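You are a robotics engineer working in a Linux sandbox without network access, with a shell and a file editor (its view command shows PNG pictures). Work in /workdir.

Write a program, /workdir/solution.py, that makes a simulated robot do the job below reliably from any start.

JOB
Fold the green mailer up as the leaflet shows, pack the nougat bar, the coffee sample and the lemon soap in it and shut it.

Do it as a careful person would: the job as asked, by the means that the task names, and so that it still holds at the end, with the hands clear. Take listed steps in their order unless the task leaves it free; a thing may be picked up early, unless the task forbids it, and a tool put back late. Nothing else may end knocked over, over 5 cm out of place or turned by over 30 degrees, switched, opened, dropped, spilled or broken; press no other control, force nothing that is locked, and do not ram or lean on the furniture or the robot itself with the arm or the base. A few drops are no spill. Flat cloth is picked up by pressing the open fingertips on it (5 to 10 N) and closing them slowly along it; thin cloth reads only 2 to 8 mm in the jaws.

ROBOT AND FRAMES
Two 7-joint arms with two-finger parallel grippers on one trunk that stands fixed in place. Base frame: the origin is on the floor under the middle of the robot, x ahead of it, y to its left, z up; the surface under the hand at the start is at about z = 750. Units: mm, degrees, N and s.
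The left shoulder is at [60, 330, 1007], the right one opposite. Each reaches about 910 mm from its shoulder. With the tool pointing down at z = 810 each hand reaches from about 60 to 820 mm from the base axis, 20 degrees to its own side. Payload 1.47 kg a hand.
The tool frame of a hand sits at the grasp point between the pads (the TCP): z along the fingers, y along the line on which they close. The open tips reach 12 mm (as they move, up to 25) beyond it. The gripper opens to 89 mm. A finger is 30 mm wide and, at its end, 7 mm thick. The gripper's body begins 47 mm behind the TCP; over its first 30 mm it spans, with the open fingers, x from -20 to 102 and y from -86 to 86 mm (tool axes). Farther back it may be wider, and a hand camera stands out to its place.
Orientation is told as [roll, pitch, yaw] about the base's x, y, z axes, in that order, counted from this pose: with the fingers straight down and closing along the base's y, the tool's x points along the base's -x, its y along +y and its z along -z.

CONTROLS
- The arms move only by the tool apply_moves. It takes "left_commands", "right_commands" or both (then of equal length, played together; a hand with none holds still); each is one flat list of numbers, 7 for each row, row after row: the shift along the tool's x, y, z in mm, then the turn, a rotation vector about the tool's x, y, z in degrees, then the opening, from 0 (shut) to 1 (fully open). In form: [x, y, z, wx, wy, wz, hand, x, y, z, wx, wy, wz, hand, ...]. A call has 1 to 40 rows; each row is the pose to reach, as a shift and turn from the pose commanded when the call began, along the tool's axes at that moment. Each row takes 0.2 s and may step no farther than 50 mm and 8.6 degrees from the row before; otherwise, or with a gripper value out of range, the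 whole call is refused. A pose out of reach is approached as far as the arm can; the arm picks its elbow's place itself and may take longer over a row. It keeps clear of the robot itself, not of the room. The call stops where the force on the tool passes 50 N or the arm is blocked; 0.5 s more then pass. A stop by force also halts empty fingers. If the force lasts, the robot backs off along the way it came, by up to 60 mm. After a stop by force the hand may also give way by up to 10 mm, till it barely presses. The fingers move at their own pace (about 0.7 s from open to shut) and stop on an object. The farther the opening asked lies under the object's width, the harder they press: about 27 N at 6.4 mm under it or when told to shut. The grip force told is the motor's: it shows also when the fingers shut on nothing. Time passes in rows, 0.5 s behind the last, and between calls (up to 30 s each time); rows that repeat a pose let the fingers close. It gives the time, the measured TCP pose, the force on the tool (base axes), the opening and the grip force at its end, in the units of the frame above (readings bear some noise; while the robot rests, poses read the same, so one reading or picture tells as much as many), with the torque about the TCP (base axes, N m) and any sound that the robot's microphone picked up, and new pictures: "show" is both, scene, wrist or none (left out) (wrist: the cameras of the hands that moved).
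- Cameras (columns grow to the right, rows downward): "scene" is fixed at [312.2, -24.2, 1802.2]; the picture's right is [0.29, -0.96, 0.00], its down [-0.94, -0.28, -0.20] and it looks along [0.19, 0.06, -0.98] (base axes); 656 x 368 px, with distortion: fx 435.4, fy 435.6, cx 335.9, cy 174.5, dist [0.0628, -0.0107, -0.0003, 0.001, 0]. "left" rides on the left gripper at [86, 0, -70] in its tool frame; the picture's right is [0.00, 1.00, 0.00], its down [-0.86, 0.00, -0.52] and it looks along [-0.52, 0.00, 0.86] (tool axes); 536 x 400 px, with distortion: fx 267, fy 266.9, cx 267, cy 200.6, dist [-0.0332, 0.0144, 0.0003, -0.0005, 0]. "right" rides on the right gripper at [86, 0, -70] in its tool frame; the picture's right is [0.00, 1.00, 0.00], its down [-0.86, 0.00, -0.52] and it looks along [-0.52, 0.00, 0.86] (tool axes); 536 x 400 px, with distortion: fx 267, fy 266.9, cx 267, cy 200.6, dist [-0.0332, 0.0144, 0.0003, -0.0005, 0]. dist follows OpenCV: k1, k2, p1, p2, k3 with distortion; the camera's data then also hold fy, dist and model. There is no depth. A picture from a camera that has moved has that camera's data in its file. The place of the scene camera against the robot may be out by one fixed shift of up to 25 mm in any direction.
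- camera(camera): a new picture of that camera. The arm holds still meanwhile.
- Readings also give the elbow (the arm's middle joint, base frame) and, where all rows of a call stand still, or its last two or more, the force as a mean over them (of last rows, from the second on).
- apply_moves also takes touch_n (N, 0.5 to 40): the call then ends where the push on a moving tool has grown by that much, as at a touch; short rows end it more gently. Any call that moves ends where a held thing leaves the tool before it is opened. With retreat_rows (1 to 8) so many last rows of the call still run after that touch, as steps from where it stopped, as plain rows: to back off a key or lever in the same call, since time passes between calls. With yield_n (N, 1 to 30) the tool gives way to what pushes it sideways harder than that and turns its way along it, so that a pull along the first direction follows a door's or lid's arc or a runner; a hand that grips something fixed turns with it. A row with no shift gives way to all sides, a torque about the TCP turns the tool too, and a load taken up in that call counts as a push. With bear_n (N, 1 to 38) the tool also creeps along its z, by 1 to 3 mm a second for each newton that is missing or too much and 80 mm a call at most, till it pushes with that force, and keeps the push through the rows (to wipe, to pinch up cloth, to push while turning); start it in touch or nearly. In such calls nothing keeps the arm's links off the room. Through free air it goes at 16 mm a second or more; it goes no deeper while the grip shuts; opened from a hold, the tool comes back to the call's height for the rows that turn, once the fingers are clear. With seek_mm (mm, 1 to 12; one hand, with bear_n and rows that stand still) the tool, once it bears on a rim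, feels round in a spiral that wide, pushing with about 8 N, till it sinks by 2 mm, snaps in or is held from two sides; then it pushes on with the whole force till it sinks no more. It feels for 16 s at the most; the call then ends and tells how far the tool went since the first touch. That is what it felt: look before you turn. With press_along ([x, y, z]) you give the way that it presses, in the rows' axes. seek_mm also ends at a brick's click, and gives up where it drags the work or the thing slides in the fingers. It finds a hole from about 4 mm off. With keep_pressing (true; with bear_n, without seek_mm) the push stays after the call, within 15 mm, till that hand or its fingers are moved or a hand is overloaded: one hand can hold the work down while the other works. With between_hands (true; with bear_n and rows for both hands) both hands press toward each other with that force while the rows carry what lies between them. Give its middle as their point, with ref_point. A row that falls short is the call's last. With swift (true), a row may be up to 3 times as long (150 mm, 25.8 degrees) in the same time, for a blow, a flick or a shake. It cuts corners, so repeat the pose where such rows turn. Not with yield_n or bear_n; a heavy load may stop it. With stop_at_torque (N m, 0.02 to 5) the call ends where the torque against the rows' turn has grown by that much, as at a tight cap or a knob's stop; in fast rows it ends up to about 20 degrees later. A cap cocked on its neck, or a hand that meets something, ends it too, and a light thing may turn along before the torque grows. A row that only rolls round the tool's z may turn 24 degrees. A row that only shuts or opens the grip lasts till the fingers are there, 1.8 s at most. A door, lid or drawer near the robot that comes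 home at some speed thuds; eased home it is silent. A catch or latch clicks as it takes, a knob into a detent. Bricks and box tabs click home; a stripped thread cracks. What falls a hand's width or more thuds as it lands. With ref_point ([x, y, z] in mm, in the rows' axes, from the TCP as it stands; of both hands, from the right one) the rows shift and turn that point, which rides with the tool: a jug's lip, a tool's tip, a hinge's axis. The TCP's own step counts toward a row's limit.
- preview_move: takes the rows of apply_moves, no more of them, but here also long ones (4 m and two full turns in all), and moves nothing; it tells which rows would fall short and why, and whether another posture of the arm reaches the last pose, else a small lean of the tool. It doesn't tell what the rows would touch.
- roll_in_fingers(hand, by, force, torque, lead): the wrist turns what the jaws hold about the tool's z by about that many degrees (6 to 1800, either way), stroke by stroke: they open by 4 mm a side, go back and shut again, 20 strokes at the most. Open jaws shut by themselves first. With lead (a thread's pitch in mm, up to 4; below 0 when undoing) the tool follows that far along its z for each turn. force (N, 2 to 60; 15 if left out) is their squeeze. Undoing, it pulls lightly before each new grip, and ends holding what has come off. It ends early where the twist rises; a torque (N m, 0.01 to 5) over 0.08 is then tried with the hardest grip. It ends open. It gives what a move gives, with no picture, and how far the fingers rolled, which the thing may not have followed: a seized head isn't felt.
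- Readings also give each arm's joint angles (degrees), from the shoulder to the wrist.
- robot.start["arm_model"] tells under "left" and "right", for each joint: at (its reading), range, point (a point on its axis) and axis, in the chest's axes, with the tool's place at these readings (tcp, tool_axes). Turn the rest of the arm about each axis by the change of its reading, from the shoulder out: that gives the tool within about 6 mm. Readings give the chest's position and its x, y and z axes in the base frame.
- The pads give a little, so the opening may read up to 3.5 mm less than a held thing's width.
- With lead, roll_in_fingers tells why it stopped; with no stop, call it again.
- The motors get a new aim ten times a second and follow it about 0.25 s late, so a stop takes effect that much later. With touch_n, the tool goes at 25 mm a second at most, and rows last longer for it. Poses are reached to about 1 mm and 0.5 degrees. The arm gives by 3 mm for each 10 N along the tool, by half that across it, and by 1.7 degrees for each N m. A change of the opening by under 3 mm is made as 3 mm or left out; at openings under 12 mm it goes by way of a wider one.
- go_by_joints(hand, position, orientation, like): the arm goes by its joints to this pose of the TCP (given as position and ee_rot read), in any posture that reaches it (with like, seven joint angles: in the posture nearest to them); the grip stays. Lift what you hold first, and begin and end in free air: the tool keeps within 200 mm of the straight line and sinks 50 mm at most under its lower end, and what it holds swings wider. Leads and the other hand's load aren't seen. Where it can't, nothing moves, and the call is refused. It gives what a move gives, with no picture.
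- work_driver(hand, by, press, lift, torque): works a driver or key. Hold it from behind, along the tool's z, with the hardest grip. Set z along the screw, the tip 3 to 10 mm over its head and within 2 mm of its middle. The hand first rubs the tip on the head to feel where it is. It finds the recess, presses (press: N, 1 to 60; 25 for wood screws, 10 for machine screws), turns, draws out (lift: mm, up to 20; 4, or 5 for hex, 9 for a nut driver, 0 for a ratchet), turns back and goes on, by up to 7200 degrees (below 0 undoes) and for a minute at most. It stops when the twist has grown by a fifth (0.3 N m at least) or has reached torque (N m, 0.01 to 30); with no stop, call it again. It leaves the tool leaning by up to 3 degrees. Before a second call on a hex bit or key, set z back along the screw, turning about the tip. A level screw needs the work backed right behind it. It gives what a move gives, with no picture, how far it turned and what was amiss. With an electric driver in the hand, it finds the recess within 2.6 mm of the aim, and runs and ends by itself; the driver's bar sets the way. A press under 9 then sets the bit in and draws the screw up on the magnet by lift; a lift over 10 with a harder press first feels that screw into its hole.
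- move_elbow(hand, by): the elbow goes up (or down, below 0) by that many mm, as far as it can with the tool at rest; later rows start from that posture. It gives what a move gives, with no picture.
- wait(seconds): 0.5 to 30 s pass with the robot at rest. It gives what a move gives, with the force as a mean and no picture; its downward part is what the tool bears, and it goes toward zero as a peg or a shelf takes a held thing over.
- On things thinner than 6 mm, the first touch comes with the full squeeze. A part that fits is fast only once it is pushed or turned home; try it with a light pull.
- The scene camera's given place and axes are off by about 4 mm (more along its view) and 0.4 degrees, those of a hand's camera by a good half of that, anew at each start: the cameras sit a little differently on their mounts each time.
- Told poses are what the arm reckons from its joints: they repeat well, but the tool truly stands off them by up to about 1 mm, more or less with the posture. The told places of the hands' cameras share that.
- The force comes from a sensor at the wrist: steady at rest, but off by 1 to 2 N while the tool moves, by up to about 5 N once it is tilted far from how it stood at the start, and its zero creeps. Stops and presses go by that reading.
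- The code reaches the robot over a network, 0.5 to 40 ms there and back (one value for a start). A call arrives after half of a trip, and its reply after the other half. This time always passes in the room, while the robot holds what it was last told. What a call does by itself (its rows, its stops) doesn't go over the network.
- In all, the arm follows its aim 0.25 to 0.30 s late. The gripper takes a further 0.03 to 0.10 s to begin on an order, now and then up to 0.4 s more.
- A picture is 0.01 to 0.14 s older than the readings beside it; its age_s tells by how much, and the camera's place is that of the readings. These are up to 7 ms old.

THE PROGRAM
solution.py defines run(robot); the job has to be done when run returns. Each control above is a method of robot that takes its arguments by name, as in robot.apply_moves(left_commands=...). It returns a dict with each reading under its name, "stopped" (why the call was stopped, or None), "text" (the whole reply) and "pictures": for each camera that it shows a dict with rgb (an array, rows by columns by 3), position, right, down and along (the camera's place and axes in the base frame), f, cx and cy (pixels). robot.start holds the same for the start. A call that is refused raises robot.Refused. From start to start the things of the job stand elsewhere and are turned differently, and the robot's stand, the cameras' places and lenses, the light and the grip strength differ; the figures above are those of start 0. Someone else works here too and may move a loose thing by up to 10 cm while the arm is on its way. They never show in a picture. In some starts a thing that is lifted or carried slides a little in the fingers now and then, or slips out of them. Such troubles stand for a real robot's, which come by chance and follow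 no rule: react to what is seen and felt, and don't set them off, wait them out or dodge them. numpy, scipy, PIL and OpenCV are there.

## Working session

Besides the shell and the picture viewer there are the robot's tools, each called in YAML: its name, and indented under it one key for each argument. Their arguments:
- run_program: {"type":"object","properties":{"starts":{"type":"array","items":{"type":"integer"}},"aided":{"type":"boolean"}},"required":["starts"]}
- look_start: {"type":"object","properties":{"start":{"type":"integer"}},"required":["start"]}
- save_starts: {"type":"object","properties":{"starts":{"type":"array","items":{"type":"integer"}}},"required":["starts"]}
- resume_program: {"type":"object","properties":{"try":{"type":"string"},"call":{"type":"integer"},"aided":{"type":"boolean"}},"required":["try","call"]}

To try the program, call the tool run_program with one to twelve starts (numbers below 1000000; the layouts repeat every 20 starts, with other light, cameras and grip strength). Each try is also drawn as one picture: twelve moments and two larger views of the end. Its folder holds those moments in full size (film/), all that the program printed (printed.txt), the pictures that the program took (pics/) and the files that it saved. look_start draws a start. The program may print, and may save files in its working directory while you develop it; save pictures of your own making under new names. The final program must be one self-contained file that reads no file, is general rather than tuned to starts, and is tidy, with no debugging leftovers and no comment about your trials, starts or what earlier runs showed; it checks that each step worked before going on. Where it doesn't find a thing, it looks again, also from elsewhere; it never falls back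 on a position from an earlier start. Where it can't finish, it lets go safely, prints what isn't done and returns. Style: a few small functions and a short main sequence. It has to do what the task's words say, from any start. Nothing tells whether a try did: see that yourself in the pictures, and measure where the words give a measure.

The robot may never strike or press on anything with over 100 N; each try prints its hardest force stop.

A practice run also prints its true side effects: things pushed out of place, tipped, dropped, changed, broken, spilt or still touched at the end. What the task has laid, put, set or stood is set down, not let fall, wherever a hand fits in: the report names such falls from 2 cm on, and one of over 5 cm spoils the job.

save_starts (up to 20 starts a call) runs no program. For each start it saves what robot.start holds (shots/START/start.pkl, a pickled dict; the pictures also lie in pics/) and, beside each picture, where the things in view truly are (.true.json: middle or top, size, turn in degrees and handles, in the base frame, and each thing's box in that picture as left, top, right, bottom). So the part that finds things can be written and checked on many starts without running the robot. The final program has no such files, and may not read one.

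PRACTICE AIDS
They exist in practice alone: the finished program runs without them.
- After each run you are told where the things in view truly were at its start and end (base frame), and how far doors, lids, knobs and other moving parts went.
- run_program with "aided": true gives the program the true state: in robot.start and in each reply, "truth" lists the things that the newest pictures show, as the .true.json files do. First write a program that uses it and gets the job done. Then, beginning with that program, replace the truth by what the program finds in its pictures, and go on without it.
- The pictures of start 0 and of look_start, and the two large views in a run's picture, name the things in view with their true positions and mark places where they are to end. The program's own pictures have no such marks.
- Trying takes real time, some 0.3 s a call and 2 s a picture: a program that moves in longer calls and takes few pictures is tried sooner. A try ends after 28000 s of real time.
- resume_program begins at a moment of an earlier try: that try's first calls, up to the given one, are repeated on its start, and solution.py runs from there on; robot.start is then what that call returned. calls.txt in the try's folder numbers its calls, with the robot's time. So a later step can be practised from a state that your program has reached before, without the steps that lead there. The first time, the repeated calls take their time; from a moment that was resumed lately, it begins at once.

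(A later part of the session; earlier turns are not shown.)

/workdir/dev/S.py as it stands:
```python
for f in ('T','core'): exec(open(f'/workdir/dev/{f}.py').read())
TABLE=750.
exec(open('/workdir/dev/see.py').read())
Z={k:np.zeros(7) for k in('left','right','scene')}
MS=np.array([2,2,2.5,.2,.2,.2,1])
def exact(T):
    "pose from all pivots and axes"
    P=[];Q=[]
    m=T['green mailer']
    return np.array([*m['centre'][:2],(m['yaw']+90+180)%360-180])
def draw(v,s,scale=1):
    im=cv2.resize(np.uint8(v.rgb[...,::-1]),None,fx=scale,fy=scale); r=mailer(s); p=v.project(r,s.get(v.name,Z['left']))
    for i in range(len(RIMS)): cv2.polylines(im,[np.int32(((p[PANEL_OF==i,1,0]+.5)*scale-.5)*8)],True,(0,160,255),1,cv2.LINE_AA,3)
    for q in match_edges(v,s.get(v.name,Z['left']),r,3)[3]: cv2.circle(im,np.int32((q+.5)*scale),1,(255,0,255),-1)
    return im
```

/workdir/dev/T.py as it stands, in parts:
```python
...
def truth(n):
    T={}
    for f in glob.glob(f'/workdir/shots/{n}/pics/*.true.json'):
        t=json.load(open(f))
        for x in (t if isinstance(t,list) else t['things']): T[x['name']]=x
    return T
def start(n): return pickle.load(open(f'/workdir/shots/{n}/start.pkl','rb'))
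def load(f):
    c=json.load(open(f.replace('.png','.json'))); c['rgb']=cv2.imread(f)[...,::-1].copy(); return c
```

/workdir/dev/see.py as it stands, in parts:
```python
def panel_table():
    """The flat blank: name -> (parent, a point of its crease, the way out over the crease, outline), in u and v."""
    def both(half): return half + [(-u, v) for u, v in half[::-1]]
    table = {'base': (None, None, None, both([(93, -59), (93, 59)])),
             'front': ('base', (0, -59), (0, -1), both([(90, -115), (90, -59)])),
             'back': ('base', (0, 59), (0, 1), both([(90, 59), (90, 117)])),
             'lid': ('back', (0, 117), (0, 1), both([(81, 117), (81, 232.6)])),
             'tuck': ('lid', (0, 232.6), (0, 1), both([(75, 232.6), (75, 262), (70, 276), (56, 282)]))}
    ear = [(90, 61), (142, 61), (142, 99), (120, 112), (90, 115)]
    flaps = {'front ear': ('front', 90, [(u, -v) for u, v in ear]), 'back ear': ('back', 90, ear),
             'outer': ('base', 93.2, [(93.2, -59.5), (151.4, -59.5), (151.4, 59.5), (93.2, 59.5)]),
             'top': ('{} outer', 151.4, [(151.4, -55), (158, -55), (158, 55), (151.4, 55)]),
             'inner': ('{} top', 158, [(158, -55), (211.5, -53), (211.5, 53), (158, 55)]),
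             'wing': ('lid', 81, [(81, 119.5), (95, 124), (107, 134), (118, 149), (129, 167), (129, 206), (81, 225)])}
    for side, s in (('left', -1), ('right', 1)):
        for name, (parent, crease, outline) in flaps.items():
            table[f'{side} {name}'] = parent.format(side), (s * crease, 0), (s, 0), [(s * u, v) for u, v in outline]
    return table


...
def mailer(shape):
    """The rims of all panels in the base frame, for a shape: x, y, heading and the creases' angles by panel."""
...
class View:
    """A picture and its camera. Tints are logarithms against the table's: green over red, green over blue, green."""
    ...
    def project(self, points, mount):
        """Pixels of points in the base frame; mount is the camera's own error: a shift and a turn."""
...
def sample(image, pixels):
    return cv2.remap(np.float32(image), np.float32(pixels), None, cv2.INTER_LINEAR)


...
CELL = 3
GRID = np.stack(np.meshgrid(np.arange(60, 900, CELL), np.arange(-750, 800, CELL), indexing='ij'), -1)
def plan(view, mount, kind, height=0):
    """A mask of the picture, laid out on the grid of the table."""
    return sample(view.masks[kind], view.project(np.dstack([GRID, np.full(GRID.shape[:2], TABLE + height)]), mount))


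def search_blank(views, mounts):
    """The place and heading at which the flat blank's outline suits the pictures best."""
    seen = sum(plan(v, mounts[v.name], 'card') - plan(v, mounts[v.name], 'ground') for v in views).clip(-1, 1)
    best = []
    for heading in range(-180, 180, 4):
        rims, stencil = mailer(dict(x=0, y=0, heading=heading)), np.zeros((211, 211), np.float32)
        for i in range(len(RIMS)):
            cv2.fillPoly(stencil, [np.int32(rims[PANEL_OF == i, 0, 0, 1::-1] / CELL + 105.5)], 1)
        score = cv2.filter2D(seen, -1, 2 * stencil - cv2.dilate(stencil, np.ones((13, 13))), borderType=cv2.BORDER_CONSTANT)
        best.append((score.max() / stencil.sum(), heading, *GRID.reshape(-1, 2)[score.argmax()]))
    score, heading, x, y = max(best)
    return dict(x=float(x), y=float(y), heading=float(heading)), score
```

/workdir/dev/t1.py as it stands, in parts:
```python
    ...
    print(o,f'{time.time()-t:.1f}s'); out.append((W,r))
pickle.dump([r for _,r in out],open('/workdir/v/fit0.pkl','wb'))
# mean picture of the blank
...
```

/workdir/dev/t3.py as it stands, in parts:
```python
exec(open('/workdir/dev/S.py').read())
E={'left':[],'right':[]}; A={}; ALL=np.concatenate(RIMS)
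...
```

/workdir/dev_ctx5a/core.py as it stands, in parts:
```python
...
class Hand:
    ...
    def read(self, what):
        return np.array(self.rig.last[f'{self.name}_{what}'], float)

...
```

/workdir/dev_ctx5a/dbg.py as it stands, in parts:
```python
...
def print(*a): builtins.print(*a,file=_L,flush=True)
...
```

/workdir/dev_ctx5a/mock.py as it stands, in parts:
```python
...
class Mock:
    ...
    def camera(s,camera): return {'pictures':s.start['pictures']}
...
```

View /workdir/v/a.png

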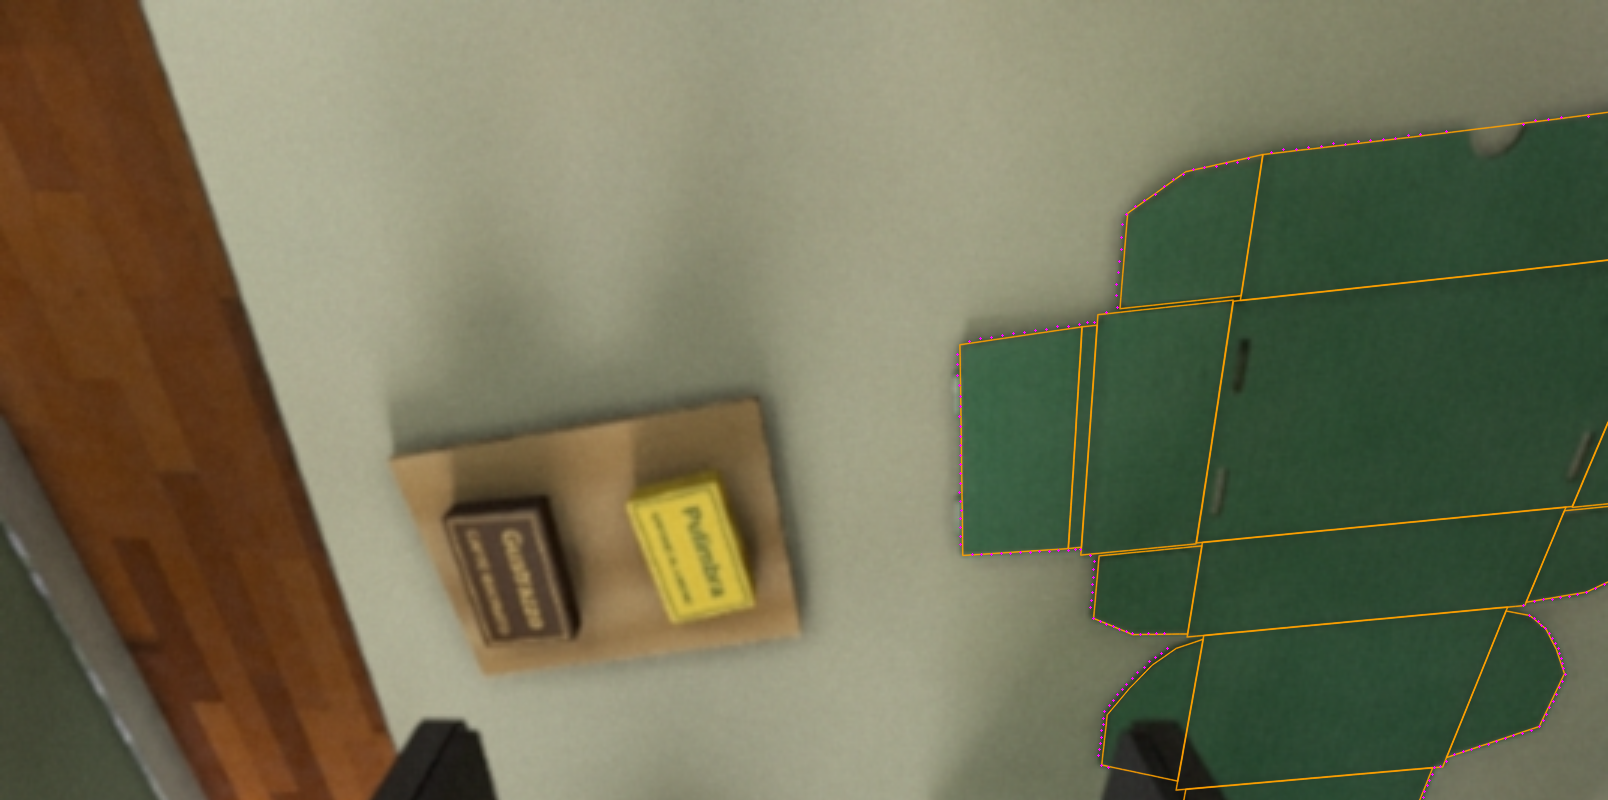

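```bash
cd /workdir && python3 - <<'E'
s=open('dev/see.py').read()
s=s.replace("ear = [(90, 61), (142, 61), (142, 99), (120, 112), (90, 115)]","ear = [(90, 61), (142.5, 61), (142.5, 98), (120, 111.5), (90, 114.5)]").replace("(75, 232.6), (75, 262), (70, 276)","(75.5, 232.6), (75.5, 262), (70, 276)")
s+='''

def find_item(view, mount, name, height=17):
    """Middle and heading of the blob that has this item's colour and comes nearest to its size, or None."""
    fine = np.stack(np.meshgrid(*2 * [np.arange(-330, 330.)], indexing='ij'), -1) + np.round(view.camera['position'][:2])
    mask = sample(view.masks[name], view.project(np.dstack([fine, np.full(fine.shape[:2], TABLE + height)]), mount))
    mask = cv2.morphologyEx(np.uint8(mask > .5), cv2.MORPH_CLOSE, np.ones((7, 7)))
    contours = cv2.findContours(mask, cv2.RETR_EXTERNAL, cv2.CHAIN_APPROX_NONE)[0]
    mask = cv2.morphologyEx(cv2.drawContours(mask, contours, -1, 1, -1), cv2.MORPH_OPEN, np.ones((9, 9)))
    found = []
    for contour in cv2.findContours(mask, cv2.RETR_EXTERNAL, cv2.CHAIN_APPROX_NONE)[0]:
        (column, row), (a, b), angle = cv2.minAreaRect(contour)
        misfit = abs(np.array([max(a, b), min(a, b)]) - 4 - SIZES[name]).max() + 40 * (1 - cv2.contourArea(contour) / (a * b + 1))
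        found.append((misfit, *fine[0, 0] + (row, column), 90 * (a > b) - angle, max(a, b), min(a, b)))
    return min(found, default=None)


SIZES = {'lemon soap': (68, 44), 'coffee sample': (75, 48), 'nougat bar': (105, 32)}


def surroundings(views, mounts, y):
    """The x of the table's near edge, and for each place of the grid how far it is from the nearest board."""
    def votes(*kinds): return sum(plan(v, mounts[v.name], kind) for v in views for kind in kinds)
    top, warm = votes('table', 'card'), votes('warm')
    strip = np.median((top > warm)[:, abs(GRID[0, :, 1] - y) < 200], axis=1)
    edge = GRID[np.convolve(strip, np.r_[np.ones(12), -np.ones(12)], 'same').argmax(), 0, 0]
    boards = cv2.morphologyEx(np.uint8((warm > .6 * top + .2) & (GRID[..., 0] > edge + 15)), cv2.MORPH_OPEN, np.ones((5, 5)))
    return float(edge), CELL * cv2.distanceTransform(1 - boards, cv2.DIST_L2, 5)
'''
open('dev/see.py','w').write(s)
E
cat > dev/t4.py <<'E'
exec(open('/workdir/dev/S.py').read())
F=pickle.load(open('/workdir/v/fit0.pkl','rb')); tiles=[]
for n in range(20):
    V=[View(k,p) for k,p in start(n)['pictures'].items()]; T=truth(n); s=F[n]
    e,D=surroundings(V,Z,s['y']); r=mailer(s); o=f'{n:2d} edge {e:.0f} blank {r[...,0].min()-e:.0f}..{r[...,0].max()-e:.0f}'
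    for k in SIZES:
        v=V[[v.name for v in V].index('left' if 'nou' in k else 'right')]; f=find_item(v,Z['left'],k)
        if f and k in T: t=T[k]; o+=f' | {f[0]:3.0f} {f[1]-t["centre"][0]:4.0f} {f[2]-t["centre"][1]:4.0f} {(f[3]-t["yaw"]+90)%180-90:4.0f} {f[4]:3.0f}x{f[5]:2.0f}'
        else: o+=' | '+('none' if not f else 'no truth').ljust(25)
    print(o)
    im=0;w=0
    for v in V:
        if v.name!='scene':
            p=v.project(np.dstack([GRID,GRID[...,0]*0+750]),Z['left']); k=sample(v.masks['ground']|v.masks['card']|v.masks['warm'],p)[...,None]; im=im+sample(v.rgb,p)*k; w=w+k
    im=np.uint8(im/(w+1e-6))[...,::-1].copy(); cs=cv2.findContours(np.uint8(D==0),cv2.RETR_LIST,cv2.CHAIN_APPROX_NONE)[0]; cv2.drawContours(im,cs,-1,(255,0,255),1); im[int((e-60)/3)]=(255,255,0)
    im=cv2.resize(im[::-1,::-1],None,fx=.75,fy=.75,interpolation=cv2.INTER_AREA); cv2.putText(im,str(n),(3,16),0,.6,(0,255,255),2); tiles.append(im)
cv2.imwrite('/workdir/v/a.png',np.vstack([np.hstack(tiles[i:i+4]) for i in range(0,20,4)]))
E
python3 dev/t4.py
```

```text
 0 edge 264 blank 0..431 |   5    1   -2   -3  72x48 |  29  -25   -1  -28  85x40 |  10   -0    0   -0 113x43
 1 edge 204 blank 82..480 |   9    4    0   -1  71x43 |  40   97 -128  -84  47x28 |  25    1   -4   -0 107x45
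 2 edge 210 blank 71..470 |   6    7    0   -1  71x46 |  26   -7    6   -1  97x59 |  66   15  -15   -1  63x42
 3 edge 309 blank 40..449 |   9    5   -2    0  68x46 |  37  -24 -197  -52  50x24 |  74  -12  -36   -3  43x35
 4 edge 309 blank 23..453 |   9    6    1   -0  70x42 |  22   -5    6   -1  94x50 |  72  -36    6   16  47x44
 5 edge 210 blank 22..449 |   5    1   -1    1  72x46 |  51  -34    2  -89  33x17 |  71  -16  -34   -2  46x34
 6 edge 258 blank 36..449 |   3    4   -2    0  72x48 |  44  -41    9  -82  45x23 |  37  -13   -4   -0  90x37
 7 edge 252 blank 60..459 |   7    2    2    2  67x45 |  31   -4    4   12  78x76 |  15   -3   -1    1 113x41
 8 edge 246 blank 32..457 |   6    4   -1    1  73x46 |  29 -321 -240   28  64x37 |  20    3   -1    0 115x42
 9 edge 255 blank 45..475 |   9    5   -4    0  69x49 |  19   -3    3    0  81x65 |  30    4    8    1 110x50
10 edge 210 blank 34..443 |   5   -1   -4   -1  71x47 |  23   -7    2   -8  90x67 |  25    4   -4    2 109x44
11 edge 357 blank 39..458 |  10    6   -2    2  69x42 |  40   28 -256   25  68x16 |  23  -17    0  -21 113x40
12 edge 357 blank 12..442 |  17   -1   -5    1  59x39 |  37 -166 -221  -78  51x20 |  24    2    1    0 110x47
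13 edge 207 blank 36..467 |   6    3   -4    1  71x51 |  16  -11   -2  -12  84x50 |  20   -6   -1   -0 111x41
14 edge 309 blank 23..453 |   5    7   -3   -1  72x47 |  18   -4    1   -5  90x62 |  17    2    9   -0 121x41
15 edge 210 blank -24..409 |   5   -2    1    1  72x46 |  13  -11    5    4  83x56 |  48   -6  -20   -0  71x34
16 edge 198 blank 67..475 |   5    4   -6    0  73x47 |  30  -19   12   26  88x56 |  17    0   -4   -0 110x44
17 edge 60 blank 221..651 |   6    7   -6   -1  69x44 |  12   -4   -0   -2  82x59 |  24   -2    1    1 113x46
18 edge 201 blank 57..469 |  19   -2   -3    4  66x33 |  39  -27    8    0  75x24 |  75  -34  -10   -2  43x35
19 edge 258 blank 50..461 |   7   -2   -1   -1  72x44 |  10   -9    6   -1  84x55 |  14   -0    5    0 119x44
```

View /workdir/v/a.png

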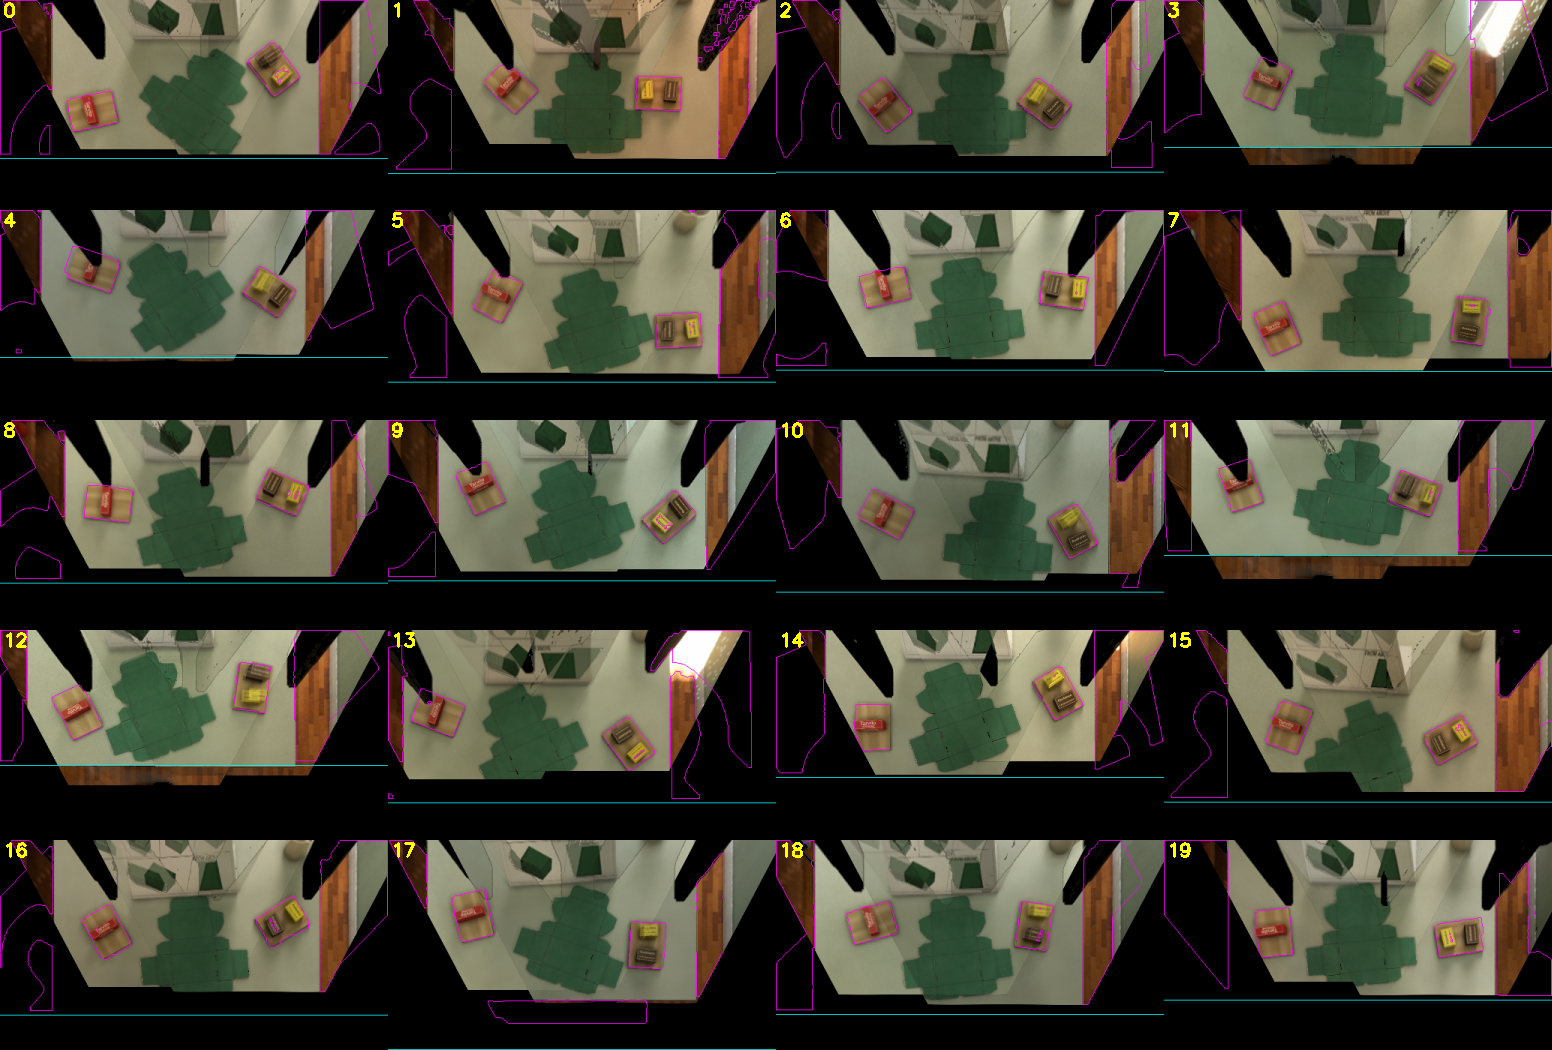

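```bash
cd /workdir && cat > dev/t5.py <<'E'
exec(open('/workdir/dev/S.py').read())
F=pickle.load(open('/workdir/v/fit0.pkl','rb')); L={}
for n in range(20):
    V=[View(k,p) for k,p in start(n)['pictures'].items()]; s=F[n]
    e,D=surroundings(V,Z,s['y']); e=257 if n==17 else e; L[n]=e,D
    def room(P): i=np.int32((P[...,:2]-GRID[0,0])/CELL+.5); return D[i[...,0].clip(0,279),i[...,1]].min()
    zone=np.array([(v,-u) for u in(-260,-230,230,260) for v in range(-60,61,15)]+[(v,-u) for u in(-190,190) for v in(-115,115)])
    ys=np.arange(s['y']-120,s['y']+120,5); sc=[min(room(zone+(e+150,y)),50)-.05*abs(y) for y in ys]; y=ys[np.argmax(sc)]
    a=np.array([s['x'],s['y'],s['heading']]); g=np.array([e+150,y,0]); o=''
    for via in (np.r_[g[:2],a[2]],(a+g)/2):
        path=[p+k*(q-p) for p,q in((a,via),(via,g)) for k in np.linspace(0,1,11)]; R=[mailer(dict(zip(('x','y','heading'),p))) for p in path]
        c=[room(r) for r in R]; o+=f' | start {c[0]:.0f} min {min(c[1:11]):.0f} {min(c[11:]):.0f} far {max(r[...,0].max() for r in R[1:])-e:.0f}'
    print(n,a.round(),'->',g.round(),f'zone {room(zone+g[:2]):.0f}',o)
pickle.dump(L,open('/workdir/v/lay.pkl','wb'))
E
python3 dev/t5.py
```

```text
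0 [429.  37. -35.] -> [414.   2.   0.] zone 55  | start 28 min 10 10 far 437 | start 28 min 28 59 far 443
1 [402.  -1.  -0.] -> [354.  29.   0.] zone 30  | start 6 min 12 48 far 475 | start 6 min 9 30 far 478
2 [397.  13.   1.] -> [360.  18.   0.] zone 7  | start 7 min 8 37 far 466 | start 7 min 8 23 far 468
3 [472.  59.  -5.] -> [459.  59.   0.] zone 7  | start 43 min 43 37 far 448 | start 43 min 40 37 far 448
4 [493.  72.  34.] -> [459. 112.   0.] zone 50  | start 42 min 4 4 far 449 | start 42 min 45 55 far 455
5 [373. -45.  17.] -> [360.  40.   0.] zone 53  | start 10 min 19 70 far 448 | start 10 min 16 57 far 449
6 [420.  24.   7.] -> [408.  -1.   0.] zone 55  | start 83 min 65 65 far 448 | start 83 min 76 74 far 448
7 [428. -50.  -1.] -> [402. -45.   0.] zone 42  | start 90 min 90 90 far 456 | start 90 min 90 93 far 458
8 [415.  30.  14.] -> [396. -15.   0.] zone 50  | start 68 min 72 81 far 455 | start 68 min 71 82 far 456
9 [446.  31.  20.] -> [405.  81.   0.] zone 50  | start 41 min 46 65 far 471 | start 41 min 45 74 far 474
10 [367. -90.  -6.] -> [360. -10.   0.] zone 50  | start 32 min 40 92 far 442 | start 32 min 35 66 far 442
11 [528.  61. -11.] -> [507.   1.   0.] zone 0  | start 9 min 0 0 far 456 | start 9 min 0 0 far 457
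12 [515. 155.  20.] -> [507.  95.   0.] zone 15  | start 28 min 29 25 far 441 | start 28 min 28 29 far 443
13 [394. 215.  24.] -> [357. 225.   0.] zone 52  | start 70 min 72 89 far 464 | start 70 min 72 85 far 467
14 [477.  41.  20.] -> [459.   1.   0.] zone 56  | start 87 min 90 91 far 451 | start 87 min 90 101 far 452
15 [402. -49. 111.] -> [360.   1.   0.] zone 0  | start 49 min 24 0 far 438 | start 49 min 0 0 far 443
16 [387.  19.   5.] -> [348.  -1.   0.] zone 65  | start 70 min 76 91 far 471 | start 70 min 71 86 far 472
17 [426.  76. -20.] -> [407. 131.   0.] zone 36  | start 24 min 3 3 far 452 | start 24 min 24 27 far 454
18 [383.  72.   7.] -> [351.  82.   0.] zone 53  | start 29 min 31 58 far 466 | start 29 min 31 50 far 467
19 [432.   8.   6.] -> [408.  -7.   0.] zone 29  | start 60 min 63 76 far 458 | start 60 min 61 69 far 460
```

```bash
cd /workdir && cat > dev/t6.py <<'E'
exec(open('/workdir/dev/S.py').read())
F=pickle.load(open('/workdir/v/fit0.pkl','rb')); L=pickle.load(open('/workdir/v/lay.pkl','rb')); B={}
for n in range(20):
    V=[View(k,p) for k,p in start(n)['pictures'].items()]; s=F[n]; e=[205,255,305,355][int(round((L[n][0]-205)/50))]; bs=[]
    for v in V:
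        if v.name=='scene': continue
        m=plan(v,Z[v.name],'warm',8)-plan(v,Z[v.name],'table',8)-plan(v,Z[v.name],'card',8); best=[]
        side=1 if v.name=='left' else -1
        for a in range(0,180,2):
            st=np.zeros((101,101),np.float32); cv2.fillPoly(st,[np.int32(cv2.boxPoints(((50,50),(130/3,180/3),a))*8)],1,shift=3)
            sc=cv2.filter2D(m,-1,2*st-cv2.dilate(st,np.ones((9,9)))); sc[:,(side*(GRID[0,:,1]-s['y'])<150)|(side*(GRID[0,:,1]-s['y'])>520)]=-1e9; sc[GRID[:,0,0]<e+60]=-1e9; best.append((sc.max(),a,*np.unravel_index(sc.argmax(),sc.shape)))
        _,a,i,j=max(best); P=cv2.boxPoints(((float(j),float(i)),(130/3,180/3),a))[:,::-1]*3+GRID[0,0]; bs.append(P)
    bs.sort(key=lambda P:-P[:,1].mean()); B[n]=e,bs
    def lim(P,x0,x1,side):
        Q=np.concatenate([np.linspace(a,b,100) for a,b in zip(P,np.roll(P,1,0))]); Q=Q[(Q[:,0]>x0)&(Q[:,0]<x1)]
        return side*(side*Q[:,1]).min() if len(Q) else side*900
    o=f'{n:2d} edge {e} boards {bs[0].mean(0).round()} {bs[1].mean(0).round()}'
    for x in (e+140,e+155):
        l,r=lim(bs[0],x-36,x+36,1),lim(bs[1],x-36,x+36,-1); o+=f' | x={x} {l:.0f} {r:.0f} half {(l-r)/2:.0f} mid {(l+r)/2:.0f}'
    print(o)
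pickle.dump(B,open('/workdir/v/boards.pkl','wb'))
E
python3 dev/t6.py
```

```text
 0 edge 255 boards [453. 426.] [ 615. -291.] | x=395 324 -900 half 612 mid -288 | x=410 324 -900 half 612 mid -288
 1 edge 205 boards [546. 306.] [ 519. -282.] | x=345 900 -900 half 900 mid 0 | x=360 900 -900 half 900 mid 0
 2 edge 205 boards [474. 360.] [ 483. -273.] | x=345 333 -295 half 314 mid 19 | x=360 314 -276 half 295 mid 19
 3 edge 305 boards [564. 375.] [ 582. -264.] | x=445 341 -253 half 297 mid 44 | x=460 334 -232 half 283 mid 51
 4 edge 305 boards [651. 417.] [ 567. -273.] | x=445 900 -286 half 593 mid 307 | x=460 900 -263 half 582 mid 318
 5 edge 205 boards [552. 354.] [ 411. -363.] | x=345 900 -275 half 587 mid 313 | x=360 900 -274 half 587 mid 313
 6 edge 255 boards [582. 357.] [ 570. -351.] | x=395 900 -900 half 900 mid 0 | x=410 900 -900 half 900 mid 0
 7 edge 255 boards [423. 342.] [ 456. -423.] | x=395 246 -346 half 296 mid -50 | x=410 250 -346 half 298 mid -48
 8 edge 255 boards [558. 360.] [ 603. -327.] | x=395 900 -900 half 900 mid 0 | x=410 900 -900 half 900 mid 0
 9 edge 255 boards [621. 423.] [ 507. -324.] | x=395 900 -272 half 586 mid 314 | x=410 900 -258 half 579 mid 321
10 edge 205 boards [516. 351.] [ 450. -387.] | x=345 900 -352 half 626 mid 274 | x=360 900 -344 half 622 mid 278
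11 edge 355 boards [627. 486.] [ 600. -204.] | x=495 491 -202 half 347 mid 144 | x=510 445 -165 half 305 mid 140
12 edge 355 boards [561. 480.] [ 657. -207.] | x=495 382 -900 half 641 mid -259 | x=510 382 -900 half 641 mid -259
13 edge 205 boards [558. 597.] [ 444. -159.] | x=345 900 -125 half 513 mid 387 | x=360 900 -114 half 507 mid 393
14 edge 305 boards [507. 405.] [ 639. -327.] | x=445 340 -900 half 620 mid -280 | x=460 340 -900 half 620 mid -280
15 edge 205 boards [507. 294.] [ 456. -345.] | x=345 900 -284 half 592 mid 308 | x=360 900 -276 half 588 mid 312
16 edge 205 boards [528. 369.] [ 570. -327.] | x=345 900 -900 half 900 mid 0 | x=360 900 -900 half 900 mid 0
17 edge 255 boards [585. 456.] [ 474. -231.] | x=395 900 -163 half 531 mid 369 | x=410 900 -163 half 531 mid 369
18 edge 205 boards [561. 411.] [ 549. -231.] | x=345 900 -900 half 900 mid 0 | x=360 900 -900 half 900 mid 0
19 edge 255 boards [522. 354.] [ 501. -378.] | x=395 360 -299 half 329 mid 30 | x=410 280 -296 half 288 mid -8
```

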